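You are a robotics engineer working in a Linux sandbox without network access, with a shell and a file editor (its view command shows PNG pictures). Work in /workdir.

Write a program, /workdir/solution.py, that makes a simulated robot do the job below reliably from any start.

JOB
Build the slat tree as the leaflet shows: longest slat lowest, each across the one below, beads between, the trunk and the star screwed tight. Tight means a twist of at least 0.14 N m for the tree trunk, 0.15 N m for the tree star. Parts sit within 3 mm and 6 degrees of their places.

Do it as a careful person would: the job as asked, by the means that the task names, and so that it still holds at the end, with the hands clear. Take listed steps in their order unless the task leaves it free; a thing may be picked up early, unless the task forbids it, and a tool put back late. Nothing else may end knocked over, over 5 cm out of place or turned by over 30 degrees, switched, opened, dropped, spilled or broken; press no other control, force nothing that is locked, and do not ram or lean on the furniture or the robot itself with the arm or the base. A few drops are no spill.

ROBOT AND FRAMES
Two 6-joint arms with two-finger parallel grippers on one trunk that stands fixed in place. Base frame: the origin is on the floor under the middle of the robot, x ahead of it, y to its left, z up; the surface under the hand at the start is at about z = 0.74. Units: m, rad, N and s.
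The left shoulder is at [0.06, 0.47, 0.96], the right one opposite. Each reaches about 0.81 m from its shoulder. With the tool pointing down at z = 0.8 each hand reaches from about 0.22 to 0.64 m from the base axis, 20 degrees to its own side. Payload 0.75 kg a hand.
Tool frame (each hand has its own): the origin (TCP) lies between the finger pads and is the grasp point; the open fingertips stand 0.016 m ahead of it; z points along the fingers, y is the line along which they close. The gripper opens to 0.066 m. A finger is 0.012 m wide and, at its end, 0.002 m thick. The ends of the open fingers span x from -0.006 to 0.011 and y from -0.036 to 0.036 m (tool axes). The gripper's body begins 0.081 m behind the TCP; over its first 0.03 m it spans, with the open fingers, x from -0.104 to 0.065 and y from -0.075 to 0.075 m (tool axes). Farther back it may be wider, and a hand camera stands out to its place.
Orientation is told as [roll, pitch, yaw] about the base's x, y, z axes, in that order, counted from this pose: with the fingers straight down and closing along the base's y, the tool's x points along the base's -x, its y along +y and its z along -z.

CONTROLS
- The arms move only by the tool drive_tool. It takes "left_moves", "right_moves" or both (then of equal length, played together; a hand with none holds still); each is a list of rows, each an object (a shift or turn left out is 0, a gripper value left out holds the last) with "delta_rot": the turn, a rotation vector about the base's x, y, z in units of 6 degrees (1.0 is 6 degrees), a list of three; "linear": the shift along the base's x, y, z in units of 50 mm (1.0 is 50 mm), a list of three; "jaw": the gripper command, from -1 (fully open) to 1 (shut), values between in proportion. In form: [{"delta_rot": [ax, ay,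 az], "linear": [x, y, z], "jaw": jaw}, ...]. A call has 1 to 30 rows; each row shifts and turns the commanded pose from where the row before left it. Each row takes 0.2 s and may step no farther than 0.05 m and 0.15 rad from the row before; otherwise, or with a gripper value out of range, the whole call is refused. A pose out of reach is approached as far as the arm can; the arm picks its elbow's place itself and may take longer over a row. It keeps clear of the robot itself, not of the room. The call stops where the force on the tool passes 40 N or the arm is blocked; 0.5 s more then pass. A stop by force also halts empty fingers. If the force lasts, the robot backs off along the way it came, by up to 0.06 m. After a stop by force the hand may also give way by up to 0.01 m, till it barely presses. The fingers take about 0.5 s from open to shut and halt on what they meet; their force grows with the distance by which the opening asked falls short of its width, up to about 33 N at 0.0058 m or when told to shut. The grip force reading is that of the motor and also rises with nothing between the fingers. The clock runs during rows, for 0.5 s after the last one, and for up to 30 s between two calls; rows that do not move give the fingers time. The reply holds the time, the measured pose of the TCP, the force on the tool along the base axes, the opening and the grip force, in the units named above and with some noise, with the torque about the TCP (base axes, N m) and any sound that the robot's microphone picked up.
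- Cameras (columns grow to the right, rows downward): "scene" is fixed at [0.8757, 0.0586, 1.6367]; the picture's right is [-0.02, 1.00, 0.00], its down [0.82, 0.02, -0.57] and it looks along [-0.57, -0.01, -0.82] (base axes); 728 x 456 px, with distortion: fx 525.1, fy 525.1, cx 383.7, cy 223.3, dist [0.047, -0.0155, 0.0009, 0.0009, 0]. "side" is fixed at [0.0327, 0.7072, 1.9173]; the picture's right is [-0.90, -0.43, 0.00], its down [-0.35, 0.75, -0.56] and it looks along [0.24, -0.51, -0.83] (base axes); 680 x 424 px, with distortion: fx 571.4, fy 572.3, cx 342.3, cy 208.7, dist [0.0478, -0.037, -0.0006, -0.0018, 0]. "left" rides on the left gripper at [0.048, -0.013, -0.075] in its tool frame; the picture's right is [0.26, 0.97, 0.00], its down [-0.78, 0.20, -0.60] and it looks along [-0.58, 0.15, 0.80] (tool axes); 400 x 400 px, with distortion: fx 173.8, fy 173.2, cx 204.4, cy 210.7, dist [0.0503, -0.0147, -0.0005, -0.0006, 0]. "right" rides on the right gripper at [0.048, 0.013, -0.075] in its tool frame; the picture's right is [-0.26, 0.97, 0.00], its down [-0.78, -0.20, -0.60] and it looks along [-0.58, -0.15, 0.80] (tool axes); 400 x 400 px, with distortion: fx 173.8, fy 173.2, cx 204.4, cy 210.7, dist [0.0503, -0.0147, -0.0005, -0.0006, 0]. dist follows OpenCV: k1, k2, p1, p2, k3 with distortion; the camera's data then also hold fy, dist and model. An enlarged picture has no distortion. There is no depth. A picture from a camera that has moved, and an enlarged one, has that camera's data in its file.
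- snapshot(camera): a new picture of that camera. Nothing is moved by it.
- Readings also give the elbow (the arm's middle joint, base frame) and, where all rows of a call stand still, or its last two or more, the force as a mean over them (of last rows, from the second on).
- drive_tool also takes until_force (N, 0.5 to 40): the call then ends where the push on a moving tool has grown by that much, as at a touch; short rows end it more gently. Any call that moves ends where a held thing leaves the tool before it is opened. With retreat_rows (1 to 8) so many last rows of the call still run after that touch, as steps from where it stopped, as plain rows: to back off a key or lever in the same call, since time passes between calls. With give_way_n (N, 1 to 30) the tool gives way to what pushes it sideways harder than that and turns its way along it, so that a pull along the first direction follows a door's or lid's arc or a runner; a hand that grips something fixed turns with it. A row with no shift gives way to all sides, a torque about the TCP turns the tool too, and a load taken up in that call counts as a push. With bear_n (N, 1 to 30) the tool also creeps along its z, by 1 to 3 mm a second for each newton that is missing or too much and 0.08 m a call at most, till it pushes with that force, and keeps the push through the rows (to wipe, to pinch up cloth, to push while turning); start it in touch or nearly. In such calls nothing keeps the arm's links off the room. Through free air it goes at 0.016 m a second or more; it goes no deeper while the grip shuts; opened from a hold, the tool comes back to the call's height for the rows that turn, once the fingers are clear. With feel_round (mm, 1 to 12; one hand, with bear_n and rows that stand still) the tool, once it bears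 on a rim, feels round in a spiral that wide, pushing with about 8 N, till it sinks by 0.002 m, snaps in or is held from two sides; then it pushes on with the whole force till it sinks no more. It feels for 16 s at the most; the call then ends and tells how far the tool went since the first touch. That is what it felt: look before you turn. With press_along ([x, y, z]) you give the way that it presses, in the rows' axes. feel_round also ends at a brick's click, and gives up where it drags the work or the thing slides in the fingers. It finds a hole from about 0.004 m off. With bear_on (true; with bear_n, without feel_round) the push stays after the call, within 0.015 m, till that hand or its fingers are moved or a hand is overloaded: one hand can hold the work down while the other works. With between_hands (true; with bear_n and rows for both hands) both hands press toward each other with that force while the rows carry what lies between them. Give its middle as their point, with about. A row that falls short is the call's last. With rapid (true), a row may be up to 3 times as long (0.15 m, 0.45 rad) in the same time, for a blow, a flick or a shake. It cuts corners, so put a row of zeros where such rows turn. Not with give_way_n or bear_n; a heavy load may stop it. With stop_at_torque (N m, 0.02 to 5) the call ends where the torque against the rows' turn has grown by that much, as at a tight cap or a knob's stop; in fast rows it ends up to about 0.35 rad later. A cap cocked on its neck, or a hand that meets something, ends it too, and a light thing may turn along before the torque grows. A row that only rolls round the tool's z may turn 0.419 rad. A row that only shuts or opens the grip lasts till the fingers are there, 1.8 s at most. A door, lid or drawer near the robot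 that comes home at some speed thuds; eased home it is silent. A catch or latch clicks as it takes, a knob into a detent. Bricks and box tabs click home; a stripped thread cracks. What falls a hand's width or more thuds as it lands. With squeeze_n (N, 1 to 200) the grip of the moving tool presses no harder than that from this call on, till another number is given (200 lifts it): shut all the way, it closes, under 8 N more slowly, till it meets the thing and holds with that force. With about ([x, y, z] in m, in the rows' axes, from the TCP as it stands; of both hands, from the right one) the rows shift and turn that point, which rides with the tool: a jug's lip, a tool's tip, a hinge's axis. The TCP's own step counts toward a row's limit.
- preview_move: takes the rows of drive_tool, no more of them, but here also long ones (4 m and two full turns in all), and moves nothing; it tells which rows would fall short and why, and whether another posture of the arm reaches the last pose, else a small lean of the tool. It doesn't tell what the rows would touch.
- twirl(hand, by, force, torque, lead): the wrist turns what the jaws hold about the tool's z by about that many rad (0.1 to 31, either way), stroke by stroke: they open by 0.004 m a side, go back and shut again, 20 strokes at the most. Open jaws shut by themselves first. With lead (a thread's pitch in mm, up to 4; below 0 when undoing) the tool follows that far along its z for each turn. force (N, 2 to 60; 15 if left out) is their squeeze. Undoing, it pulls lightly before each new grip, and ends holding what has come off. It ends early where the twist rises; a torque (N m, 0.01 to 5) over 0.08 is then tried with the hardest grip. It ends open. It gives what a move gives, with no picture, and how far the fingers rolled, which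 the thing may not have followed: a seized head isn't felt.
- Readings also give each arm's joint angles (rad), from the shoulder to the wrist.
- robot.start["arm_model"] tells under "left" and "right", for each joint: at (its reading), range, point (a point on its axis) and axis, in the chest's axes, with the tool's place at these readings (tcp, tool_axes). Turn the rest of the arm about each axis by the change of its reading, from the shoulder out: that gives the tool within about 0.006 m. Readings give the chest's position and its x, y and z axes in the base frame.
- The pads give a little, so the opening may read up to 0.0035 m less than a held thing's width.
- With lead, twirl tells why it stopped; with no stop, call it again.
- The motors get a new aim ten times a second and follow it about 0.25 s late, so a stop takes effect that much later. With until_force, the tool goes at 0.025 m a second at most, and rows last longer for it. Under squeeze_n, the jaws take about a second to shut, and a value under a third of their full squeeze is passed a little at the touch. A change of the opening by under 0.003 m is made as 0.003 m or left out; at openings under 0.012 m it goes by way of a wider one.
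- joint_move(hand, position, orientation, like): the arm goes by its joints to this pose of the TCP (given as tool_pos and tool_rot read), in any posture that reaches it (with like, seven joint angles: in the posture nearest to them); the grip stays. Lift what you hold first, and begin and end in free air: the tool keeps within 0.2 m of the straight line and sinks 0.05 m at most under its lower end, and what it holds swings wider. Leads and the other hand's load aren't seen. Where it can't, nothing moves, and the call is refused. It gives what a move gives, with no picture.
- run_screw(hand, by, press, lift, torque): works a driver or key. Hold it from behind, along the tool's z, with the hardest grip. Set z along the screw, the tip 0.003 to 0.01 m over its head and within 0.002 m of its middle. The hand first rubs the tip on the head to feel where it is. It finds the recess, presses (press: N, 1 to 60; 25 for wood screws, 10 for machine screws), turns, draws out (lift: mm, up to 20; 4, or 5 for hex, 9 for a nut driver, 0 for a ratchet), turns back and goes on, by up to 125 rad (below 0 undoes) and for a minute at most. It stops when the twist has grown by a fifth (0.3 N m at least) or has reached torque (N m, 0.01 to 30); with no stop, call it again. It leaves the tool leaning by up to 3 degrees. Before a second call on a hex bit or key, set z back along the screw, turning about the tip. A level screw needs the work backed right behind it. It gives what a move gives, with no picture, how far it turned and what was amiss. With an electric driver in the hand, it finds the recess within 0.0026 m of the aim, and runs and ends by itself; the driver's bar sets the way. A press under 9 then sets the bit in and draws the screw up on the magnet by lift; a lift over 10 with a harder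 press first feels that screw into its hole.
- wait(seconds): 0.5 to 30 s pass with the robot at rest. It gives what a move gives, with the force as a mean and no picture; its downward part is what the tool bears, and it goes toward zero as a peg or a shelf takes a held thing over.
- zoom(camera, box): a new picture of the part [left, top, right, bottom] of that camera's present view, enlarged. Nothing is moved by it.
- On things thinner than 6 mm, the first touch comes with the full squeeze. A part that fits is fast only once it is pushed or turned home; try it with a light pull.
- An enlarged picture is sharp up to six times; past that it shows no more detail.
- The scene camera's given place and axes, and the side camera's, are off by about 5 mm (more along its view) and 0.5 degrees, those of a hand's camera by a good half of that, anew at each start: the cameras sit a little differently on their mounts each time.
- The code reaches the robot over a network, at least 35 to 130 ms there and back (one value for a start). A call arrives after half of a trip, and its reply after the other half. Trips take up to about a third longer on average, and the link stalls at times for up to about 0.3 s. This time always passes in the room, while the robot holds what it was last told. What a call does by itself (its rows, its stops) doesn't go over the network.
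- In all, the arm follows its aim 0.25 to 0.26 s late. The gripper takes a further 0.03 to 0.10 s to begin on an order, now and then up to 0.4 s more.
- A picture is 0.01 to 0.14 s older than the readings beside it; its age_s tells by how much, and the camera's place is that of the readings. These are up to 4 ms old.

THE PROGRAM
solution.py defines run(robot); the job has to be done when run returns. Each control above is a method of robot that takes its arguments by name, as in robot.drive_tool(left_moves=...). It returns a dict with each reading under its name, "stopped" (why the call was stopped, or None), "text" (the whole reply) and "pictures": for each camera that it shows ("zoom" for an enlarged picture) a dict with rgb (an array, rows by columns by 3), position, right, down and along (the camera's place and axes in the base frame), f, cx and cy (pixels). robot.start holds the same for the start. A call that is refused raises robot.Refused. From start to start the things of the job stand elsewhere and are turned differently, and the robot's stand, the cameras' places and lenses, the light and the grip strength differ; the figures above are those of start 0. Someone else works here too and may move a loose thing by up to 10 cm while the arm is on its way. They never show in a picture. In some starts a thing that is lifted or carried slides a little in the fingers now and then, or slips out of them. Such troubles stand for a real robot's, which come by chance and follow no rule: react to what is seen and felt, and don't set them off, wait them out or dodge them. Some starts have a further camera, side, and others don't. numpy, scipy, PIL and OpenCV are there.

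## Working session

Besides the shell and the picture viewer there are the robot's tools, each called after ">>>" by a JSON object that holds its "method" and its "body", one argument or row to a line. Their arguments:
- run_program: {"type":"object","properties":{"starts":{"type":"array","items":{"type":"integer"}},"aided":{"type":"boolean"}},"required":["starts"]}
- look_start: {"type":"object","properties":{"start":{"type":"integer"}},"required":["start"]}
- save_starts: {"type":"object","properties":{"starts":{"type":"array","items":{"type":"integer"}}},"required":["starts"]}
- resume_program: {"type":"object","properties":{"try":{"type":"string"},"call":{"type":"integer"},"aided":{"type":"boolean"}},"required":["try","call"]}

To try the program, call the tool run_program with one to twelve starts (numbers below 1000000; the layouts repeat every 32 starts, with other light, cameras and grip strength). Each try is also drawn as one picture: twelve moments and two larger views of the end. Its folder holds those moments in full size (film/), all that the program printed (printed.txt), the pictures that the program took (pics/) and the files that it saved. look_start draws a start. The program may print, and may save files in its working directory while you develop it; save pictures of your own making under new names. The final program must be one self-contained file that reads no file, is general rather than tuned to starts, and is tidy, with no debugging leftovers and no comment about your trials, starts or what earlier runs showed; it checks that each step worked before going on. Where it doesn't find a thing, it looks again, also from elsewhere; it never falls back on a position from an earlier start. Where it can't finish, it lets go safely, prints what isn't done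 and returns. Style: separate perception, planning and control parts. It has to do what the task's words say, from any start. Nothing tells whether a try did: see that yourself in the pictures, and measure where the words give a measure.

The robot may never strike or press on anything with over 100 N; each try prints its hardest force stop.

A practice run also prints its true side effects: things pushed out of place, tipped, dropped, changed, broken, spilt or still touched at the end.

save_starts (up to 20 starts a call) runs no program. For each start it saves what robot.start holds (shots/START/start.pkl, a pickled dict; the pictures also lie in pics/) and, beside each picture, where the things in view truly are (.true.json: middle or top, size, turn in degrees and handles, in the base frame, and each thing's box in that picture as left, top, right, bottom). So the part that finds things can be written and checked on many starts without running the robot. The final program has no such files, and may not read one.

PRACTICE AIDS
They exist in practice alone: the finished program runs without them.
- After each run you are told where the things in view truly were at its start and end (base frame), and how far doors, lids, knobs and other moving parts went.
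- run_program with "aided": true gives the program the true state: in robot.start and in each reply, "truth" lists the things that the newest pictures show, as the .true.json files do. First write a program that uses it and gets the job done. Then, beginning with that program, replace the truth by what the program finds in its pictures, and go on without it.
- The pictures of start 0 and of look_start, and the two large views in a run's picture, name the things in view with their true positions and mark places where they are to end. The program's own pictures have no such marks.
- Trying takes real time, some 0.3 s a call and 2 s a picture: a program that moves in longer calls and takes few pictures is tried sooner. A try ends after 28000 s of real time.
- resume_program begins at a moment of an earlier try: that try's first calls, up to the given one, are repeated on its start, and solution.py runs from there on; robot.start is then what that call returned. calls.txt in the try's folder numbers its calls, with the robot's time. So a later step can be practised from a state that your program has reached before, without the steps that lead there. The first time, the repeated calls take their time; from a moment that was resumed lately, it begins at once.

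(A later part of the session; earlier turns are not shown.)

```bash
cd /workdir; cat src/60_job*
```

```text
# ======================================================================================
# The job
# ======================================================================================

LAYERS = [layer for length in SLAT_LENGTHS for layer in (('slat', length), ('bead', 0))][:-1]
STAR_DRAG = 2.0 * DEG       # the star takes the top slat along a little as it is screwed down
PATIENCE = 7                # setbacks in one step


class Job:
    """Takes whichever step is next by the state of the tree, so that a setback only means looking again."""

    def __init__(self, robot):
        self.robot, self.world = robot, Filter()
        self.hands = self.world.hands = [Hand(robot, self.world, name) for name in ('left', 'right')]
        self.left, self.right = self.hands
        self.scene = Scene(robot, self.world)
        self.planner = Planner(self.scene)
        self.skills = Skills(self.scene, self.planner)
        self.base = self.stance = None
        self.finished = set()       # parts that are placed or tight, and checks that are passed
        self.setbacks, self.squarings, self.troubled = Counter(), Counter(), False

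    def run(self):
        while self.steps_left() and self.setbacks[self.steps_left()[0][0]] < PATIENCE:
            name, step = self.steps_left()[0]
            self.troubled = not self.attempt(name, partial(self.recover, self.setbacks[name]) if self.troubled else step)
        any(self.attempt('clear the hands', self.clear_hands) for _ in range(3))
        left = [name for name, _ in self.steps_left()]
        print('Not done: ' + '; '.join(left) if left else 'The tree is built.')

    def attempt(self, name, step):
        try:
            step()
            return True
        except Exception as trouble:
            print(f'To {name}: {trouble}')
            self.setbacks[name] += 1
            return False

    def recover(self, setbacks):
        """Backs out, takes a load aside or, if that didn't help, lays it down, and looks again."""
        for hand in self.hands:
            hand.leave()
        for hand in self.hands:
            if hand.load():
                self.put_aside(hand, keep=setbacks % 3 != 2 and hand.load().credit > 0)
        self.look_again()

    # The state of the tree

    def riders(self, thing, *kinds):
        return [rider for rider in self.world.things if thing and rider.parent is thing and rider.kind in kinds]

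    @property
    def trunk(self):
        return next(iter(self.riders(self.base, 'trunk')), None)

    @property
    def stack(self):
        return sorted(self.riders(self.trunk, 'slat', 'bead'), key=lambda part: part.local[2, 3])

    @property
    def star(self):
        return next(iter(self.riders(self.trunk, 'star')), None)

    def tip(self):
        return self.trunk.above(TRUNK_HEIGHT)

    def seat(self):
        """The height on the trunk at which the next part comes to rest."""
        return self.stack[-1].local[2, 3] + HOLDS[self.stack[-1].kind][3] if self.stack else COLLAR_HEIGHT

    def slat_yaw(self, k):
        return heading(self.stack[0].pose()) + k // 2 * np.pi / 2 + STAR_DRAG * (k == len(LAYERS) - 1 and not self.star)

    def askew(self, k):
        return wrap(self.slat_yaw(k) - heading(self.stack[k].pose()), np.pi)

    def needs_squaring(self, k):
        """The more often a slat has been set, the more leeway it gets. Under the star it cannot be reached."""
        leeway = (2.4 + 0.5 * self.squarings[k]) * DEG
        return not self.star and not any(hand.load() for hand in self.hands) and self.squarings[k] < 7 and abs(self.askew(k)) > leeway

    def steps_left(self):
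        stack, done = self.stack, self.finished
        steps = [('look round', 'survey' in done, self.survey),
                 ('set the base within reach', self.base in done and self.base in self.world.things, self.place_base),
                 ('put the trunk on the base', self.trunk, self.set_trunk),
                 ('screw the trunk tight', self.trunk in done, self.screw_trunk)]
        for k, (kind, _) in enumerate(LAYERS):
            steps.append((f'thread {kind} {k // 2 + 1}', k < len(stack), self.add_layer))
            if kind == 'slat' and k:
                steps.append((f'set slat {k // 2 + 1} across', k < len(stack) and not self.needs_squaring(k), partial(self.square, k)))
        steps += [('check the slats', 'slats' in done or self.setbacks['check the slats'] > 2, self.check_slats),
                  ('put the star on', self.star, self.set_star),
                  ('screw the star tight', self.star in done, self.screw_star), ('check the tree', 'tree' in done, self.check_tree)]
        return [(name, step) for name, is_done, step in steps if not is_done]

    # Looking

    def park(self):
        for hand in self.hands:
            hand.leave()
        for hand in self.hands:
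            if not hand.load():
                self.skills.travel(hand, self.planner.parking(hand))

    def look_from_afar(self):
        views = {name: self.scene.snapshot(name) for name in self.scene.fixed}
        for view in views.values():
            self.scene.take_stock(view)
        for point in ((0.38, -0.17), (0.38, 0.17), (0.55, -0.1), (0.55, 0.2)):
            view = self.scene.close_up('scene', np.r_[point, TABLE_Z], 0.19)
            if view:
                self.scene.take_stock(view)
        self.scene.note_clutter(views['scene'])

    def look_from(self, hand, pose):
        q = hand.joints_for(pose)
        if strain(q) < np.inf and Space(self.scene, Body.of(hand), travelling=True).gaps(q).min() > 10 * MM:
            self.skills.travel(hand, pose)
            self.scene.take_stock(self.scene.snapshot(hand.name))

    def survey(self):
        for name in self.scene.fixed:
            self.scene.take_stock(View(self.scene.cameras[name], self.robot.start['pictures'][name]))
        self.park()
        self.look_from_afar()
        self.scene.release()
        for hand in self.hands:
            hand.grip(FULL_GAP)
            for pose in self.planner.viewpoints(hand):
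                self.look_from(hand, pose)
            self.park()
        self.finished.add('survey')

    def locate_tree(self):
        """Makes sure of the place and heading of what has been built so far."""
        base = self.base
        self.world.loosen(base, spread(1, 3))
        views = [view for view in (self.scene.close_up(name, base.above(0.1), 0.19) for name in self.scene.fixed) if view]
        if self.scene.measure(views, base)[base] < 1:
            if not any(self.scene.relocate(view, base, 0.12) for view in views) and self.trunk in self.finished:
                raise Setback('the tree is not to be seen')
        self.planner.work_spot = base.place()[:2]

    def inspect_top(self):
        """A loose trunk or star may have come off its pin, and a part that was lost may have gone over it."""
        for part in (self.star, self.trunk):
            if part and part not in self.finished:
                if self.scene.watch(self.scene.cameras, part.above(HOLDS[part.kind][3] / 2), 0.6 * HOLDS[part.kind][3], part)[part] < 0:
                    self.world.forget(part)
        if not self.trunk:
            kind, length, pin, height = 'trunk', 0, self.base, STUD_TOP - 8 * MM
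        elif len(self.stack) < len(LAYERS):
            kind, length, pin, height = *LAYERS[len(self.stack)], self.trunk, self.seat()
        else:
            kind, length, pin, height = 'star', 0, self.trunk, TRUNK_HEIGHT - 9 * MM
        if not self.star and not any(hand.load() for hand in self.hands) and pin in self.finished:
            options = [(frame((0, 0, height), turn_z(yaw)), ON_PIN, length) for yaw in (ANY_YAW[:12] if kind in SKEWS else [0])]
            views = [self.scene.close_up(name, pin.above(height + HOLDS[kind][3] / 2), 0.11) for name in self.scene.cameras]
            part = next(filter(None, (self.scene.adopt(view, kind, options, pin) for view in views if view)), None)
            if part and sum(self.scene.measure([view])[part] for view in views) < 1:      # from above, a lower slat can feign it
                self.world.forget(part)

    def look_again(self):
        self.park()
        if self.trunk:
            self.locate_tree()
        if self.base in self.world.things:
            self.inspect_top()
        self.look_from_afar()

    def find(self, kind, length=0):
        """The part of a kind that a hand holds, else the one that lies nearest to the work."""
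        def candidates():
            held = [hand.load() for hand in self.hands if hand.load() and hand.load().kind == kind]
            loose = [thing for thing in self.scene.loose(kind, length) if thing.credit > 0]
            spot = self.planner.work_spot
            return held or sorted(loose, key=lambda thing: (
                len(thing.witnesses) < 2, self.planner.tried[thing], norm(thing.place()[:2] - spot) if kind == 'bead' else 0))

        for hand in self.hands:
            for pose in self.planner.viewpoints(hand):
                if not candidates() and not hand.load():
                    self.look_from(hand, pose)
        if not candidates():
            raise Setback(f'no {kind} is to be seen')
        return candidates()[0]

    # Fetching

    def fetch(self, thing, target, hands):
        """Ends with the thing in a hand that can bring it to the target, if need be by way of the table."""
        for _ in range(3):
            if thing.parent is None:
                grasp = self.planner.grasp_for(thing, target, hands)
                self.planner.tried.update([thing, grasp and (thing, grasp.style)])
                if grasp is None:
                    self.draw_out(thing)
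                    raise Setback(f'the {thing.kind} was out of reach')
                self.skills.make_way(Body(grasp.hand, grasp.opening), grasp.approach(), np.r_[self.planner.work_spot, TABLE_Z])
                self.skills.pick(grasp)
            hand = next(hand for hand in self.hands if hand.load() is thing)
            if not target or (hand in hands and self.planner.lowering(hand, thing, thing.local, target)[0] < np.inf):
                return hand
            self.put_aside(hand, target, hands)
        raise Setback(f'no grasp of the {thing.kind} serves')

    def draw_out(self, thing):
        """Rakes a slat or a bead away from the deck, once the parts in its way are laid aside."""
        if thing.kind not in ('slat', 'bead') or thing.place()[0] > 0.25 or thing.credit < 2:
            return
        way = np.vstack([thing.balls() + np.r_[share * Rake.WAY, 0] for share in np.linspace(0, 1.2, 5)])
        self.scene.clutter = np.vstack([self.scene.clutter, way])
        for other in self.scene.all('slat') + self.scene.all('bead'):
            if other.parent is None and other.place()[0] > thing.place()[0] and clearances(other.balls(), way).min() < 5 * MM:
                self.put_aside(self.fetch(other, None, self.hands))
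        rake = self.planner.raking(thing)
        if rake:
            self.skills.make_way(Body(rake.hand, rake.opening), rake.approach(), np.r_[self.planner.work_spot, TABLE_Z])
            self.skills.draw(rake)

    def put_aside(self, hand, target=None, hands=(), keep=False):
        load = hand.load()
        place = self.planner.resting_place(hand, load, load.local, target, hands)
        if place is None and not keep:
            raise Setback(f'there is no place to lay the {load.kind} down')
        if place:
            (self.skills.carry_over if keep else self.skills.set_down)(hand, place)

    def hold_base(self, hand, stance=None):
        """Has a hand press on the base, in a given stance or in the best one."""
        if hand.way_out and stance in (None, self.stance):
            return self.skills.check_hold(hand, self.base)
        hand.leave()
        stances = [stance] if stance else [(hand, *option[1:]) for option in self.planner.presses(hand, self.base)]
        if not stances:
            raise Setback('there is no room to hold the base')
        self.stance = stances[0]
        self.skills.hold_down(hand, self.base, *self.stance[1:])

    # The leaflet's steps

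    def place_base(self):
        base = self.find('base')
        if base.parent is None:
            self.planner.choose_work_spot(base)
            for thing in self.planner.in_the_way():
                self.put_aside(self.fetch(thing, None, self.hands))
        spot = np.r_[self.planner.work_spot, TABLE_Z]
        if base.parent or norm(base.place() - spot) > 3 * MM:
            target = Target(spot.copy)
            self.skills.set_down(self.fetch(base, target, self.hands), target)
        self.base = base
        self.finished.add(base)

    def collar_plan(self):
        """A stance in which one hand holds the base, and the other hand's stroke on the collar."""
        stances = [(hand, *option[1:]) for hand in self.hands for option in self.planner.presses(hand, self.base)[:16:2]]
        for hand, yaw, lean in [self.stance] + stances:
            rivals = Body(hand, PRESS_GAP).balls(hand.joints_for(press_pose(self.base, yaw, lean)))
            stroke = self.planner.collar_stroke(hand.other(), self.base, self.trunk, rivals)
            if stroke:
                return (hand, yaw, lean), stroke
        raise Setback("there is no room to reach the trunk's collar")

    def mount(self, part, pin, height):
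        self.world.reset(part, frame((0, 0, height), turn_z(heading(part.pose()) - heading(pin.pose()))), pin, ON_PIN * (1, 1, 1, 1, 1, 0.3))

    def set_on(self, part, pin, height):
        """Lets a threaded part down on its pin. Held from above, it gets a first turn and stays in the fingers."""
        target = Target(lambda: pin.above(height), spared=self.world.family(self.base), upright=part.kind == 'star', screwed=True)
        hand = self.fetch(part, target, [self.right])
        if pin is self.base:
            self.hold_base(self.left)
        self.skills.thread(hand, target, pin, 2.5 * MM)
        self.hold_base(self.left)
        from_above = slant(part.local) < 8 * DEG
        self.mount(part, pin, part.place()[2] - pin.place()[2])
        hand.way_out = [shifted(hand.pose(), 55 * MM * UP)]
        if not from_above:
            hand.leave()
        elif part.kind == 'trunk':
            self.skills.spin(hand, 2.5)
        else:
            self.skills.stroke(hand, part, 2.5)

    def take_hold(self, grasp, period):
        """Has the fingers shut on a part that is to be turned, with the wrist wound back."""
        self.hold_base(self.left)
        if grasp.hand.way_out:
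            grasp.hand.opening = grasp.opening
            self.skills.regrip(grasp, self.base, period)
            self.skills.check_hold(self.left, self.base)
        else:
            self.skills.approach(grasp)
            if not grasp.hand.holds(grasp.width):
                raise Setback(f'the fingers missed the {grasp.thing.kind}')

    def set_trunk(self):
        self.set_on(self.find('trunk'), self.base, STUD_TOP)

    def screw_trunk(self):
        trunk, hand = self.trunk, self.right
        grasp = Grasp(hand, trunk, hand.azimuth(trunk.place()) + 2.5 - heading(trunk.pose()), 0)
        resisted = False
        for _ in range(10):
            self.world.loosen(trunk, spread(0.1, 0, 1))
            self.scene.watch([self.left.name], trunk.above(COLLAR_HEIGHT / 2), 40 * MM, self.base)
            if trunk.local[2, 3] < BASE_HEIGHT + (5 if resisted else 0.7) * MM:
                break
            self.take_hold(grasp, 5.1)
            grasp.opening, resisted = 18 * MM, self.skills.spin(hand, 2.55)
        hand.leave()
        stance, stroke = self.collar_plan()
        holder = stance[0]
        holder.other().leave()
        self.hold_base(holder, stance)
        if not any(self.skills.wrench(holder.other(), self.base, *stroke) > 0.18 for _ in range(5)):
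            raise Setback('the trunk is not tight yet')
        self.finished.add(trunk)
        holder.leave()

    def add_layer(self):
        k, seat = len(self.stack), self.seat()
        part = self.find(*LAYERS[k])
        if k == 0:
            yaws = self.planner.first_heading(self.left, self.base, part, self.tip()) + ANY_YAW[::6]
        else:
            yaws = self.slat_yaw(k) + ANY_YAW[::12] if part.kind == 'slat' else ANY_YAW
        target = Target(self.tip, yaws, TRUNK_HEIGHT - seat, self.world.family(self.base))
        hand = self.fetch(part, target, self.hands)
        self.skills.thread(hand, target, self.trunk, 5 * MM)
        self.mount(part, self.trunk, seat)
        try:
            hand.leave()
            self.world.loosen(self.base, spread(0.7))
            self.scene.watch([hand.other().name], part.place(), max(0.6 * part.length, 40 * MM), part)
            self.skills.sight(hand, part, part.place, 0)
        except Setback:
            self.world.forget(part)
            raise

    def square(self, k):
        """Sets a slat across the one below by shutting the fingers on it. What lies on it may turn along."""
        slat = self.stack[k]
        self.measure_slats()
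        if not self.needs_squaring(k):
            return
        self.squarings[k] += 1
        grasp = self.planner.squaring(slat, np.clip(self.askew(k), -10 * DEG, 10 * DEG), self.world.family(self.base))
        if grasp:
            self.skills.make_way(Body(grasp.hand, grasp.opening), grasp.approach(), self.tip())
            self.skills.approach(grasp)
            if grasp.hand.holds(grasp.width):
                turned = frame(axes=turn_z(wrap(heading(grasp.hand.pose()) - heading(slat.pose()), np.pi)))
                for part in self.stack[k:]:
                    part.local = part.local @ turned
            grasp.hand.leave()
            self.measure_slats()

    def measure_slats(self):
        self.world.loosen(self.base, spread(0.7))
        for slat in self.stack[::2]:
            self.world.loosen(slat, spread(0.2, 3))
        return self.scene.watch(self.scene.cameras, self.trunk.above(0.1), 0.13, self.base)

    def check_slats(self):
        verdicts = self.measure_slats()
        if any(verdicts[slat] < 0 for slat in self.stack[::2]):
            raise Setback('not all slats are to be seen in their places')
        self.finished.add('slats')

    def set_star(self):
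        self.set_on(self.find('star'), self.trunk, TRUNK_HEIGHT)

    def screw_star(self):
        star, hand = self.star, self.right
        grasp = min((Grasp(hand, star, yaw, 0) for yaw in (0, np.pi)), key=lambda grasp: abs(hand.joints_for(grasp.pose())[5] + 1.2))
        grasp.opening, grasp.hover = FULL_GAP, 52 * MM
        for _ in range(24):
            self.take_hold(grasp, np.pi)
            if self.skills.stroke(hand, star, 2.4):
                self.finished.add(star)
                return
        raise Setback('the star does not come tight')

    def check_tree(self):
        self.park()
        self.locate_tree()
        self.check_slats()
        if any(abs(self.askew(k)) > 6 * DEG for k in range(2, len(LAYERS), 2)):
            raise Setback('a slat is not square to the others')
        self.finished.add('tree')

    def clear_hands(self):
        for hand in self.hands:
            hand.leave()
            if hand.load():
                self.put_aside(hand)
        self.park()


def run(robot):
    Job(robot).run()
```

```bash
cd /workdir; cat src/40_space* src/42_plan*
```

```text
# ======================================================================================
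# Planning, 1: clearances and routes
# ======================================================================================

TRAVEL_ROOM = 18 * MM


def strain(q):
    """How awkward a posture is; infinite near a joint's end, the arm's full stretch or a straight wrist."""
    if q[1] > -0.17 or not 0.38 < q[2] < 2.4 or not 0.25 < q[4] < 2.1 or np.abs(q).max() > 2.95:
        return np.inf
    return 2 * max(0, 0.75 - q[2]) + 2 * max(0, 0.6 - q[4]) + 0.25 * abs(q[3]) + 0.08 * abs(q[5])


def level(yaw):
    return np.array([np.cos(yaw), np.sin(yaw), 0.0])


def far_side(marks, y):
    """How far out the table is known to be free; the leaflet may stand a little askew."""
    return (marks[:, 0] - 0.14 * np.abs(y[:, None] - marks[:, 1])).max(1)


def clearances(balls, others):
    """Each ball's distance from the nearest of some others."""
    return (cdist(balls[:, :3], others[:, :3]) - others[:, 3]).min(1) - balls[:, 3]


class Body:
    """An arm with its fingers at some opening and perhaps a load, as balls."""

    def __init__(self, hand, gap, load=None, grip=None):
        self.hand, self.load = hand, load
        fingers = np.repeat(FINGER_BALLS + (0, gap / 2, 0, 0), 2, axis=0)
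        fingers[::2, 1] *= -1
        self.riders = fingers[::-1]
        if load is not None:
            self.riders = np.vstack([self.riders, carry_balls(grip, balls_of(load.kind, load.length))])

    @classmethod
    def of(cls, hand):
        load = hand.load()
        return cls(hand, hand.gap, load, load and load.local)

    def balls(self, q):
        arm = self.hand.body_balls(q) + (0, 0, 0, 4 * MM)
        return np.vstack([arm, carry_balls(self.hand.arm.true_pose(q), self.riders)])


class Space:
    """The room as one body may use it. Past the farthest parts stands the leaflet, which leans back."""

    def __init__(self, scene, body, spared=(), rivals=None, travelling=False):
        """Fingertips and load may touch the spared things. Rivals are balls of the other arm."""
        self.body, self.hand, self.marks, self.rivals = body, body.hand, scene.marks(), rivals
        self.travelling = travelling
        pieces = [(None, DECK.planes)]
        for thing in scene.world.things:
            if thing is not body.load and thing.parent not in [hand.tool for hand in scene.world.hands]:
                pieces += [(thing, solid.planes @ inverse(thing.pose())) for solid in thing.solids]
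        self.planes = np.concatenate([planes for _, planes in pieces])
        self.starts = np.cumsum([0] + [len(planes) for _, planes in pieces[:-1]])
        count = len(body.balls(self.hand.arm.read))
        self.first_load = count - len(body.riders) + 2 * len(FINGER_BALLS)
        self.spared = np.outer(np.arange(count) >= self.first_load - 20, [thing in spared for thing, _ in pieces])

    def gaps(self, q):
        """Each ball's distance from the nearest obstacle."""
        balls = self.body.balls(q)
        x, y, z, radii = balls.T
        things = np.maximum.reduceat(balls[:, :3] @ self.planes[:, :3].T + self.planes[:, 3], self.starts, axis=1)
        wall = far_side(self.marks, y) + 0.055 + 0.45 * (z - TABLE_Z)
        floor = z - TABLE_Z + (-12 * MM if self.travelling else 8 * MM)
        if not self.travelling:
            floor[self.first_load:] = np.inf
        gaps = np.minimum(np.where(self.spared, np.inf, things).min(1), np.minimum(wall - x, floor))
        if self.rivals is not None:
            gaps = np.minimum(gaps, clearances(balls, self.rivals) + radii)
        if self.travelling and self.body.load is not None:     # a load is kept over the table
            k = self.first_load
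            gaps[k] = min(gaps[k], x[k] + radii[k] + 2 * TRAVEL_ROOM - self.marks[:, 0].min())
        return gaps - radii

    def costs(self, poses):
        """Costs of a row of tool poses, as far as they are within reach and touch nothing."""
        costs, last = [], None
        for pose in poses:
            q = self.hand.joints_for(pose)
            if strain(q) == np.inf or (last is not None and np.abs(q - last).max() > 0.9):
                break
            room, last = self.gaps(q).min(), q
            if room < 2 * MM:
                break
            costs.append(strain(q) + max(0.0, 1 - room / (10 * MM)))
        return costs

    def cost(self, poses):
        costs = self.costs(poses)
        return max(costs) if len(costs) == len(poses) else np.inf


class Router:
    """Finds a way through free air as straight legs in joint space, by a lazy graph search."""

    LEVERS = np.array([0.6, 0.6, 0.5, 0.25, 0.25, 0.12])

    def __init__(self, scene, hand, goal, room):
        other = hand.other()
        self.hand, self.ends, self.room, self.random = hand, [hand.arm.read, goal], room, scene.world.random
        self.space = Space(scene, Body.of(hand), rivals=Body.of(other).balls(other.arm.read), travelling=True)
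        self.limits = [(self.space.body.balls(q)[:, :3], self.space.gaps(q) - 2 * MM) for q in self.ends]

    def free(self, q):
        """Near either end a ball may have as little room as it has there."""
        centres = self.space.body.balls(q)[:, :3]
        needed = [gaps + 0.1 * (self.room >= TRAVEL_ROOM) * np.linalg.norm(centres - there, axis=1) for there, gaps in self.limits]
        return (self.space.gaps(q) >= np.minimum(np.minimum(*needed), self.room)).all()

    def free_leg(self, a, b):
        count = int(np.abs(b - a) @ self.LEVERS / (15 * MM)) + 2
        return all(self.free(a + (b - a) * k / count) for k in self.random.permutation(np.arange(1, count)))

    def stops(self):
        stops = []
        for q in self.ends:
            pose = self.hand.arm.true_pose(q)
            stops += [self.hand.arm.joints_for(shifted(pose, rise * UP - back * level(q[0])))
                      for rise in (0.05, 0.12, 0.2, 0.28) for back in (0, 0.06, 0.14)]
            stops += [self.hand.arm.joints_for(shifted(pose, 0.012 * UP + 0.08 * level(k * np.pi / 4))) for k in range(8)]
            stops += [self.hand.arm.joints_for(frame(pose[:3, 3] + shift, turn_z(yaw) @ pose[:3, :3]))
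                      for *shift, yaw in self.random.normal((0, 0, 0.05, 0), (0.05, 0.07, 0.04, 0.4), (40, 4))]
        for share in self.random.random(80):
            blend = (1 - share) * self.ends[0] + share * self.ends[1]
            stops.append(blend + self.random.normal((0, -0.35, 0.1, 0, 0, 0), (0.3, 0.3, 0.35, 0.5, 0.4, 0.5)))
        return [q for q in stops if strain(q) < np.inf and self.free(q)]

    def route(self):
        """The stops on the way, with the goal, or None."""
        if self.free_leg(*self.ends):
            return self.ends[1:]
        stops, checked = np.array(self.ends + self.stops()), set()
        lengths = cdist(stops * self.LEVERS, stops * self.LEVERS) + 0.1
        lengths[0, 1] = lengths[1, 0] = np.inf
        while True:
            distances, before = dijkstra(lengths, indices=1, return_predecessors=True)
            if distances[0] == np.inf:
                return None
            way = [0]
            while way[-1] != 1:
                way.append(before[way[-1]])
            for a, b in zip(way, way[1:]):
                if (a, b) not in checked and not self.free_leg(stops[a], stops[b]):
                    lengths[a, b] = lengths[b, a] = np.inf
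                    break
                checked.add((a, b))
            else:
                return list(stops[way[1:]])


# ======================================================================================
# Planning, 2: grasps, stances and places
# ======================================================================================

HOVER = 35 * MM
PRESS_GAP, PRESSING_TIPS = 14 * MM, (8 * MM, 0, FINGERTIP)
ANY_YAW = np.arange(24) * 15 * DEG
LEANS = np.array([0, 15, -15, 25, -25, 35, -35, 43, 50]) * DEG
# The hand's opening, the part's width in it, and the heights of the fingertips and of the part's top.
HOLDS = {'slat': (42 * MM, SLAT_WIDTH, 2 * MM, SLAT_HEIGHT),
         'bead': (38 * MM, 2 * BEAD_RADIUS, 2 * MM, BEAD_HEIGHT),
         'base': (30 * MM, 7.7 * MM, BASE_HEIGHT + 2 * MM, STUD_TOP),
         'trunk': (30 * MM, 2 * ROD_RADIUS, TRUNK_HEIGHT - 46 * MM, TRUNK_HEIGHT),
         'star': (42 * MM, STAR_THICKNESS, 29 * MM, STAR_HEIGHT)}
# Out at the end of the reach a flat part may be taken askew (turn, roll): the fingers set it straight.
SKEWS = {'slat': [(s * a, t * b) for a, b in ((0, 7), (0, 11), (0, 15), (10, 0), (10, 7), (14, 11)) for s in (-1, 1) for t in (-1, 1)],
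         'star': [(s * a, t * b) for a, b in ((14, 0), (28, 0), (28, 6), (36, 8)) for s in (-1, 1) for t in (-1, 1)]}
# Where on its axis a lying part is pinched, and its width there.
GIRDLES = {'bead': (BEAD_HEIGHT / 2, 2 * BEAD_RADIUS), 'trunk': (100 * MM, 2 * ROD_RADIUS), 'star': (47.6 * MM, 53 * MM)}
BACK_TO_TCP = frame((0, 0, -PAD))


def pinch_rise(lean):
    """How far the pinch lies above the lowest corner of the fingertips."""
    return (FINGERTIP - PAD) * np.cos(lean) + 7 * MM * abs(np.sin(lean))


class Grasp:
    """A hand's pose at an upright part, and the part's pose in the hand once that is shut."""

    def __init__(self, hand, thing, yaw, lean, offset=0.0, skew=0.0, roll=0.0):
        self.hand, self.thing, self.style, self.roll = hand, thing, (hand.name, lean, offset), roll
        self.opening, self.width, tips, top = HOLDS[thing.kind]
        self.hover = top - tips + HOVER
        if roll and thing.kind == 'slat':       # the upper fingertip must still reach down the slat's side
            self.opening, tips = self.width + 10 * MM + 40 * MM * abs(skew), 0.7 * MM
        pinch = np.array([offset, 0, tips + pinch_rise(lean)])
        self.grip = inverse(frame(pinch, tool_axes(0, lean)) @ BACK_TO_TCP)
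        self.local = frame(turn_z(yaw) @ pinch + UP * self.opening / 2 * abs(np.sin(roll)),
                           turn_z(skew) @ turn_x(roll) @ tool_axes(yaw, lean)) @ BACK_TO_TCP
        self.cost = 0.5 * abs(lean) + 12 * abs(offset) + 3 * abs(skew) + 6 * abs(roll)

    def pose(self, rise=0.0):
        return shifted(self.thing.pose() @ self.local, rise * UP)

    def approach(self):
        return [self.pose(rise) for rise in np.linspace(self.hover, 0, 2 + int(self.hover / (25 * MM)))]


class SideGrasp(Grasp):
    """A grasp of a lying part. The fingers lean toward its underside, which for a bead may be either end."""

    def __init__(self, hand, thing, lean, flipped):
        self.hand, self.thing, self.style, self.roll, self.cost = hand, thing, (hand.name, lean, 0.0), 0.0, 0.0
        height, self.width = GIRDLES[thing.kind]
        self.opening, self.hover = min(self.width + 20 * MM, FULL_GAP), 55 * MM
        pose = thing.pose() @ (frame((0, 0, BEAD_HEIGHT), turn_x(np.pi)) if flipped else np.eye(4))
        pinch, yaw = carry(pose, (0, 0, height)), np.arctan2(-pose[1, 2], -pose[0, 2])
        pinch[2] = max(pinch[2], TABLE_Z + 1.5 * MM + pinch_rise(lean))
        tool = frame(pinch, tool_axes(yaw + np.pi * (lean < 0), lean)) @ BACK_TO_TCP
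        self.local, self.grip = inverse(thing.pose()) @ tool, inverse(tool) @ pose


class Rake(Grasp):
    """The open fingertips on the top of a part that lies too near the deck, leaning away from that."""

    WAY = np.array([75 * MM, 0, 0])

    def __init__(self, hand, thing, turned, lean):
        self.hand, self.thing, self.style, self.cost = hand, thing, (hand.name, lean, 0.0), abs(turned) + abs(abs(lean) - 43 * DEG)
        self.opening, self.hover = 30 * MM if thing.kind == 'slat' else 8 * MM, 45 * MM
        axes = tool_axes(turned + np.pi * (lean > 0), lean)
        top = thing.above(HOLDS[thing.kind][3]) + (4 * MM, 0, 0)
        self.local = inverse(thing.pose()) @ frame(top - axes @ (np.sign(lean) * 7 * MM, 0, FINGERTIP), axes)

    def pose(self, rise=0.0):
        return shifted(super().pose(rise), (0.8 * rise, 0, 0))


class Target:
    """Where a load has to come down: on a point, with one of some headings, and how deep from there."""

    def __init__(self, point, yaws=ANY_YAW, depth=0.0, spared=(), upright=False, screwed=False, tilt=np.eye(3)):
        self.point, self.yaws, self.depth, self.spared, self.tilt = point, yaws, depth, spared, tilt
        self.upright, self.screwed = upright, screwed      # to be held from above; to be turned clockwise then
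        self.offset = np.zeros(3)

    def pose(self, yaw, rise=0.0):
        return frame(self.point() + self.offset + rise * UP, turn_z(yaw) @ self.tilt)

    def sunk(self, load):
        return self.point()[2] - load.place()[2]


def press_pose(base, yaw, lean):
    """Both fingertips on the base's top, near the rim."""
    axes = tool_axes(yaw, lean)
    return frame(base.above(BASE_HEIGHT) - 38 * MM * level(yaw) - axes @ PRESSING_TIPS, axes)


def press_approach(base, yaw, lean):
    pose = press_pose(base, yaw, lean)
    return [shifted(pose, MM * (up * UP - back * level(yaw))) for up, back in ((35, 55), (14, 10), (7, 2), (2, 0))]


def collar_pose(base, yaw, lean, back=0.0):
    return frame(base.above(BASE_HEIGHT + 20 * MM), tool_axes(yaw, lean)) @ frame((0, 0, -back))


class Planner:
    def __init__(self, scene):
        self.scene, self.hands = scene, scene.world.hands
        self.work_spot, self.parkings = None, {}
        self.tried = Counter()      # things and their styles of grasp, so that a repeat may differ

    def lowering(self, hand, thing, grip, target, start=None):
        """The cost, the heading and the depth of the best way down to a target with a load."""
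        if target.upright and slant(grip) > 8 * DEG:
            return np.inf, None, None
        space = Space(self.scene, Body(hand, HOLDS[thing.kind][1], thing, grip), target.spared)
        rises = np.r_[HOVER, HOVER / 2, -np.linspace(0, target.depth, int(np.ceil(target.depth / (10 * MM))) + 1)]
        options, best = [], (np.inf, None, None)
        for yaw in target.yaws:
            q = hand.joints_for(target.pose(yaw, HOVER) @ inverse(grip))
            if start is not None and target.screwed and slant(grip) < 8 * DEG:
                options.append((strain(q), abs(q[5] + 2.4), yaw))
            else:
                options.append((strain(q), 0 if start is None else 0.4 * np.abs(q - start)[3:].max(), yaw))
        for least, detour, yaw in sorted(options, key=lambda option: option[0] + option[1]):
            if least + detour >= best[0]:
                break
            costs = space.costs([target.pose(yaw, rise) @ inverse(grip) for rise in rises])
            if len(costs) >= min(len(rises), 6):
                depth = -rises[len(costs) - 1]
                cost = max(costs[:3]) + detour + 15 * max(0.0, target.depth - depth - 45 * MM)
                best = min(best, (cost, yaw, depth), key=lambda option: option[0])
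        return best

    def grasps(self, thing, hands):
        if thing.lying():
            return [SideGrasp(hand, thing, lean, flipped) for hand in hands for lean in np.r_[LEANS, -DEG, 56 * DEG]
                    for flipped in {False, thing.kind == 'bead'}]
        flat = thing.kind in SKEWS
        offsets = [d for d in np.array([0, 20, -20, 38, -38]) * MM if abs(d) <= max(0, thing.length / 2 - 35 * MM)]
        skews = np.array([(0, 0)] + sorted(set(SKEWS.get(thing.kind, [])))) * DEG
        return [Grasp(hand, thing, yaw, lean, offset, *skew) for hand in hands for lean in LEANS
                for yaw in ((0, np.pi) if flat else ANY_YAW) for offset in offsets for skew in skews]

    def best_grasp(self, options, use=lambda grasp: 0.0, spared=(), rivals=None):
        """The cheapest of some grasps, counting the cost of what is to be done with it; or None."""
        ranked = sorted(((grasp.cost + strain(grasp.hand.joints_for(grasp.pose())), grasp) for grasp in options),
                        key=lambda option: option[0])
        best, best_cost, uses, spaces = None, np.inf, {}, {}
        for least, grasp in ranked:
            if least >= best_cost:
                break
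            if least + uses.get(grasp.style, 0) >= best_cost:
                continue
            key = grasp.hand, grasp.opening
            if key not in spaces:
                spaces[key] = Space(self.scene, Body(*key), (grasp.thing, *spared), rivals)
            cost = grasp.cost + spaces[key].cost(grasp.approach())
            if cost < best_cost:
                if grasp.style not in uses:
                    uses[grasp.style] = use(grasp)
                if cost + uses[grasp.style] < best_cost:
                    best, best_cost = grasp, cost + uses[grasp.style]
        return best

    def grasp_for(self, thing, target, hands):
        """A grasp that serves the target, else one by which the part can be laid where another does."""
        options = self.grasps(thing, [hand for hand in self.hands if not hand.load()])
        for grasp in options:
            grasp.cost += 0.3 * self.tried[thing, grasp.style]
        direct = target and self.best_grasp([grasp for grasp in options if grasp.hand in hands],
                                            lambda grasp: self.lowering(grasp.hand, thing, grasp.grip, target)[0])
        return direct or self.best_grasp(
            options, lambda grasp: 0 if self.resting_place(grasp.hand, thing, grasp.grip, target, hands) else np.inf)

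    def squaring(self, slat, angle, tree):
        """A grasp of a threaded slat that turns it about the trunk by an angle as the fingers shut."""
        options = [Grasp(hand, slat, yaw, lean, offset) for hand in self.hands for yaw in (0, np.pi) for lean in LEANS
                   for offset in np.array([0, 15, -15, 28, -28, 42, -42, 56, -56]) * MM if abs(offset) < slat.length / 2 - 16 * MM]
        for grasp in options:
            grasp.local = frame(axes=turn_z(angle)) @ grasp.local
            grasp.hover = max(grasp.hover, TRUNK_HEIGHT - slat.local[2, 3] + 20 * MM)
        return self.best_grasp(options, spared=[thing for thing in tree if thing.place()[2] < slat.place()[2]])

    def raking(self, thing):
        options = [Rake(hand, thing, turned * DEG, lean * DEG) for hand in self.hands if not hand.load()
                   for turned in (0, 12, -12) for lean in (30, 37, 43, 50, -30, -37, -43, -50)]
        return self.best_grasp(options, lambda rake: Space(self.scene, Body(rake.hand, rake.opening), [thing]).cost(
            [shifted(rake.pose(), share * Rake.WAY) for share in (0.5, 1)]))

    def free_places(self, thing):
        """Poses on the table, amid the kit's other parts and clear of them, of the work and of strange things."""
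        marks, own = self.scene.marks(), balls_of(thing.kind, thing.length)
        low, high = np.maximum(marks.min(0), (0.27, -1)), marks.max(0)
        others = np.vstack([other.balls() for other in self.scene.world.things if other is not thing]
                           + [np.r_[self.work_spot, TABLE_Z, 0.085], self.scene.clutter])
        for x in np.arange(low[0], high[0], 0.02):
            for y in np.arange(low[1], high[1], 0.02):
                for yaw in ANY_YAW[::2]:
                    balls = carry_balls(resting((x, y), yaw), own)
                    places = balls[:, :2]
                    if (cdist(places, others[:, :2]) - balls[:, 3:] - others[:, 3]).min() < 18 * MM:
                        continue
                    if (places >= low).all() and (places <= high).all() and (places[:, 0] < far_side(marks, places[:, 1])).all():
                        yield resting((x, y), yaw)

    def resting_place(self, hand, thing, grip, target=None, hands=()):
        """A target on the table for a load, from where a grasp serves the true target; or None.

        A bead that is held from the side may be set on its rim, from where it tips upright.
        """
        seconds = [Grasp(other, thing, 0, lean) for other in hands for lean in LEANS] if target else []
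        seconds = [(grasp.cost + self.lowering(grasp.hand, thing, grasp.grip, target)[0], grasp) for grasp in seconds]
        seconds = sorted((option for option in seconds if option[0] < np.inf), key=lambda option: option[0])[:3]
        steepest = 56 * DEG if grip[0, 2] < 0 else 35 * DEG
        tipping = np.clip(slant(grip) - steepest + 10 * DEG, 0, 35 * DEG) if thing.kind == 'bead' and slant(grip) > steepest else 0
        tilt, options = turn(tipping * unit(np.cross(UP, grip[2, :3]))), []
        for pose in self.free_places(thing):
            cost = strain(hand.joints_for(pose @ frame(axes=tilt) @ inverse(grip))) + 2 * norm(pose[:2, 3] - thing.place()[:2])
            cost += 10 * max(0.0, 0.16 - norm(pose[:2, 3] - self.work_spot))
            if cost < np.inf and not target:
                options.append((cost, pose, None, None))
            for use, grasp in seconds if cost < np.inf else []:
                for yaw in (0, np.pi) if thing.kind in SKEWS else ANY_YAW[::3]:
                    again = pose @ frame(axes=turn_z(yaw)) @ grasp.local
                    options.append((cost + use + strain(grasp.hand.joints_for(again)), pose, grasp, again))
        for cost, pose, grasp, again in sorted(options, key=lambda option: option[0])[:300]:
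            place = Target((pose[:3, 3] + 9 * MM * np.sin(tipping) * UP).copy, [heading(pose)], tilt=tilt)
            if cost < np.inf and self.lowering(hand, thing, grip, place)[0] < np.inf and (
                    grasp is None or Space(self.scene, Body(grasp.hand, grasp.opening), [thing]).cost(
                        [shifted(again, grasp.hover * UP), again]) < 1.5):
                return place
        return None

    def choose_work_spot(self, base):
        """Where both hands reach the tree's top, on the table and with room around it."""
        left, right = self.hands
        others = [(thing, thing.balls()) for thing in self.scene.world.things if thing is not base]
        front = max(0.32, self.scene.marks()[:, 0].min() + 0.018)

        def cost(spot):
            point = np.r_[spot, TABLE_Z]
            total = 200 * max(0, right.distance(point) - 0.515) + 8 * max(0, left.distance(point) - 0.57)
            total += 20 * max(0, 0.47 - right.distance(point)) + 6 * max(0, 0.34 - spot[0])
            for thing, balls in others:
                room = (np.linalg.norm(balls[:, :2] - spot, axis=1) - balls[:, 3]).min() - BASE_RADIUS
                if thing.kind in ('bead', 'slat'):
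                    total += 0.6 * (room < 12 * MM) + 5 * np.clip(50 * MM - room, 0, 40 * MM)
                else:
                    total += 30 * max(0, (30 if thing.kind == 'holder' else 75) * MM - room)
            return total + 0.3 * (norm(spot - base.place()[:2]) > 1 * MM)

        spots = [np.array([x, y]) for x in front + np.arange(0, 0.09, 0.01) for y in np.arange(-0.14, 0.05, 0.01)]
        self.work_spot = min(spots + [base.place()[:2]], key=cost)

    def tree_balls(self):
        """The room that the tree will take."""
        foot = np.r_[self.work_spot, TABLE_Z]
        return np.vstack([carry_balls(frame(foot), balls_of('base', 0)), np.c_[foot + rings([(0.07, 0.075)], 14), np.full(14, 0.022)],
                          [np.r_[foot + z * UP, radius] for z, radius in ((0.11, 0.06), (0.15, 0.045), (0.19, 0.03))]])

    def in_the_way(self):
        """The beads and slats that lie where the base is to stand, or that the tree would bar from the hands."""
        def barred(thing):
            balls = thing.balls()
            room = (np.linalg.norm(balls[:, :2] - self.work_spot, axis=1) - balls[:, 3]).min() - BASE_RADIUS
            return room < 10 * MM or (room < 0.12 and not self.best_grasp(self.grasps(thing, self.hands), rivals=self.tree_balls()))

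        return [thing for thing in self.scene.world.things if thing.kind in ('bead', 'slat') and thing.parent is None and barred(thing)]

    def presses(self, hand, base):
        """Costs, headings and leans with which a hand can hold the base down, the best first."""
        space, azimuth = Space(self.scene, Body(hand, PRESS_GAP), [base]), hand.azimuth(base.place())
        options = [(space.cost(press_approach(base, azimuth + turned, lean)) + 4 * lean + abs(turned), azimuth + turned, lean)
                   for turned in np.arange(-48, 49, 4) * DEG for lean in (56 * DEG, 61 * DEG)]
        return sorted(option for option in options if option[0] < np.inf)

    def first_heading(self, hand, base, slat, tip):
        """A heading of the lowest slat that lets a hand thread both ways and later reach the base between them."""
        grips = [inverse(Grasp(hand, slat, yaw, lean).local) for lean in LEANS for yaw in (0, np.pi)]

        def threading(yaw):
            return min([4] + [strain(hand.joints_for(frame(tip + HOVER * UP, turn_z(yaw)) @ inverse(grip))) for grip in grips])

        options = [(cost + 8 * abs(off) + threading(yaw + off + 45 * DEG) + threading(yaw + off - 45 * DEG), yaw + off)
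                   for cost, yaw, _ in self.presses(hand, base) for off in (-3 * DEG, 0, 3 * DEG)]
        return min(options, default=(0, hand.azimuth(tip)))[1] + 45 * DEG

    def collar_stroke(self, hand, base, trunk, rivals):
        """Heading, lean and sweep of a clockwise stroke on the trunk's collar, or None."""
        space = Space(self.scene, Body(hand, 42 * MM), [base, trunk], rivals)
        best = np.inf, None
        for lean in np.array([56, 52, -48]) * DEG:
            for sweep in np.array([36, 24]) * DEG:
                for yaw in hand.azimuth(base.place()) + np.arange(-40, 100, 8) * DEG + (lean < 0) * np.pi:
                    poses = [collar_pose(base, yaw, lean, back) for back in (0.07, 0.035, 0)]
                    poses += [collar_pose(base, yaw - share * sweep, lean) for share in (0.33, 0.67, 1)]
                    poses += [collar_pose(base, yaw - sweep, lean, back) for back in (0.035, 0.07)]
                    cost = space.cost(poses) - 2 * sweep + 0.5 * (lean < 0)
                    if cost < best[0]:
                        best = cost, (yaw, lean, sweep)
        return best[1]

    def parking(self, hand):
        """A pose high over the table's edge that hides little from the fixed cameras."""
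        table = np.stack(np.meshgrid(np.arange(0.22, 0.62, 0.03), np.arange(-0.3, 0.34, 0.03), [TABLE_Z]), -1).reshape(-1, 3)

        def hiding(pose):
            balls, total = Body(hand, FULL_GAP).balls(hand.joints_for(pose)), 0.0
            for name in self.scene.fixed:
                gaps, along = ray_gaps(self.scene.cameras[name].given[:3, 3], table, balls[:, :3])
                total += ((gaps < balls[:, 3] + 10 * MM) & (along < 1)).any(1).mean() * (1 if name == 'scene' else 0.3)
            return total

        if hand not in self.parkings:
            places = np.array([(0.22, 0.27, 1.03), (0.17, 0.2, 1.03), (0.3, 0.3, 1.12), (0.36, 0.45, 1.02)]) * (1, hand.side, 1)
            poses = [frame(place, tool_axes(hand.azimuth(place), 0)) for place in places]
            self.parkings[hand] = poses[np.argmin([hiding(pose) + 0.03 * (k > 0) for k, pose in enumerate(poses)])]
        return self.parkings[hand]

    def standby(self, hand, point, rivals):
        """A pose that faces the point and keeps well clear of the other arm's balls."""
        space = Space(self.scene, Body.of(hand) if hand.load() else Body(hand, FULL_GAP), rivals=rivals, travelling=True)
        for distance in (0.24, 0.29, 0.35):
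            for turned in np.array([25, 45, 5]) * DEG:
                yaw = hand.azimuth(point) - hand.side * turned
                pose = frame(np.r_[point[:2], 0.96] - distance * level(yaw), tool_axes(yaw, 12 * DEG))
                q = hand.joints_for(pose)
                if strain(q) < np.inf and space.gaps(q).min() > 30 * MM:
                    return pose
        return self.parking(hand)

    def viewpoints(self, hand):
        """Poses that show the table from many sides and so tell the arm's errors apart."""
        return [frame((x, y * hand.side, z), tool_axes(-yaw * hand.side * DEG, 0)) for x, y, z, yaw in (
            (0.33, 0.25, 1.0, -50), (0.36, 0.3, 0.93, 0), (0.35, 0.13, 0.98, 50), (0.3, 0.1, 0.9, 115))]
```

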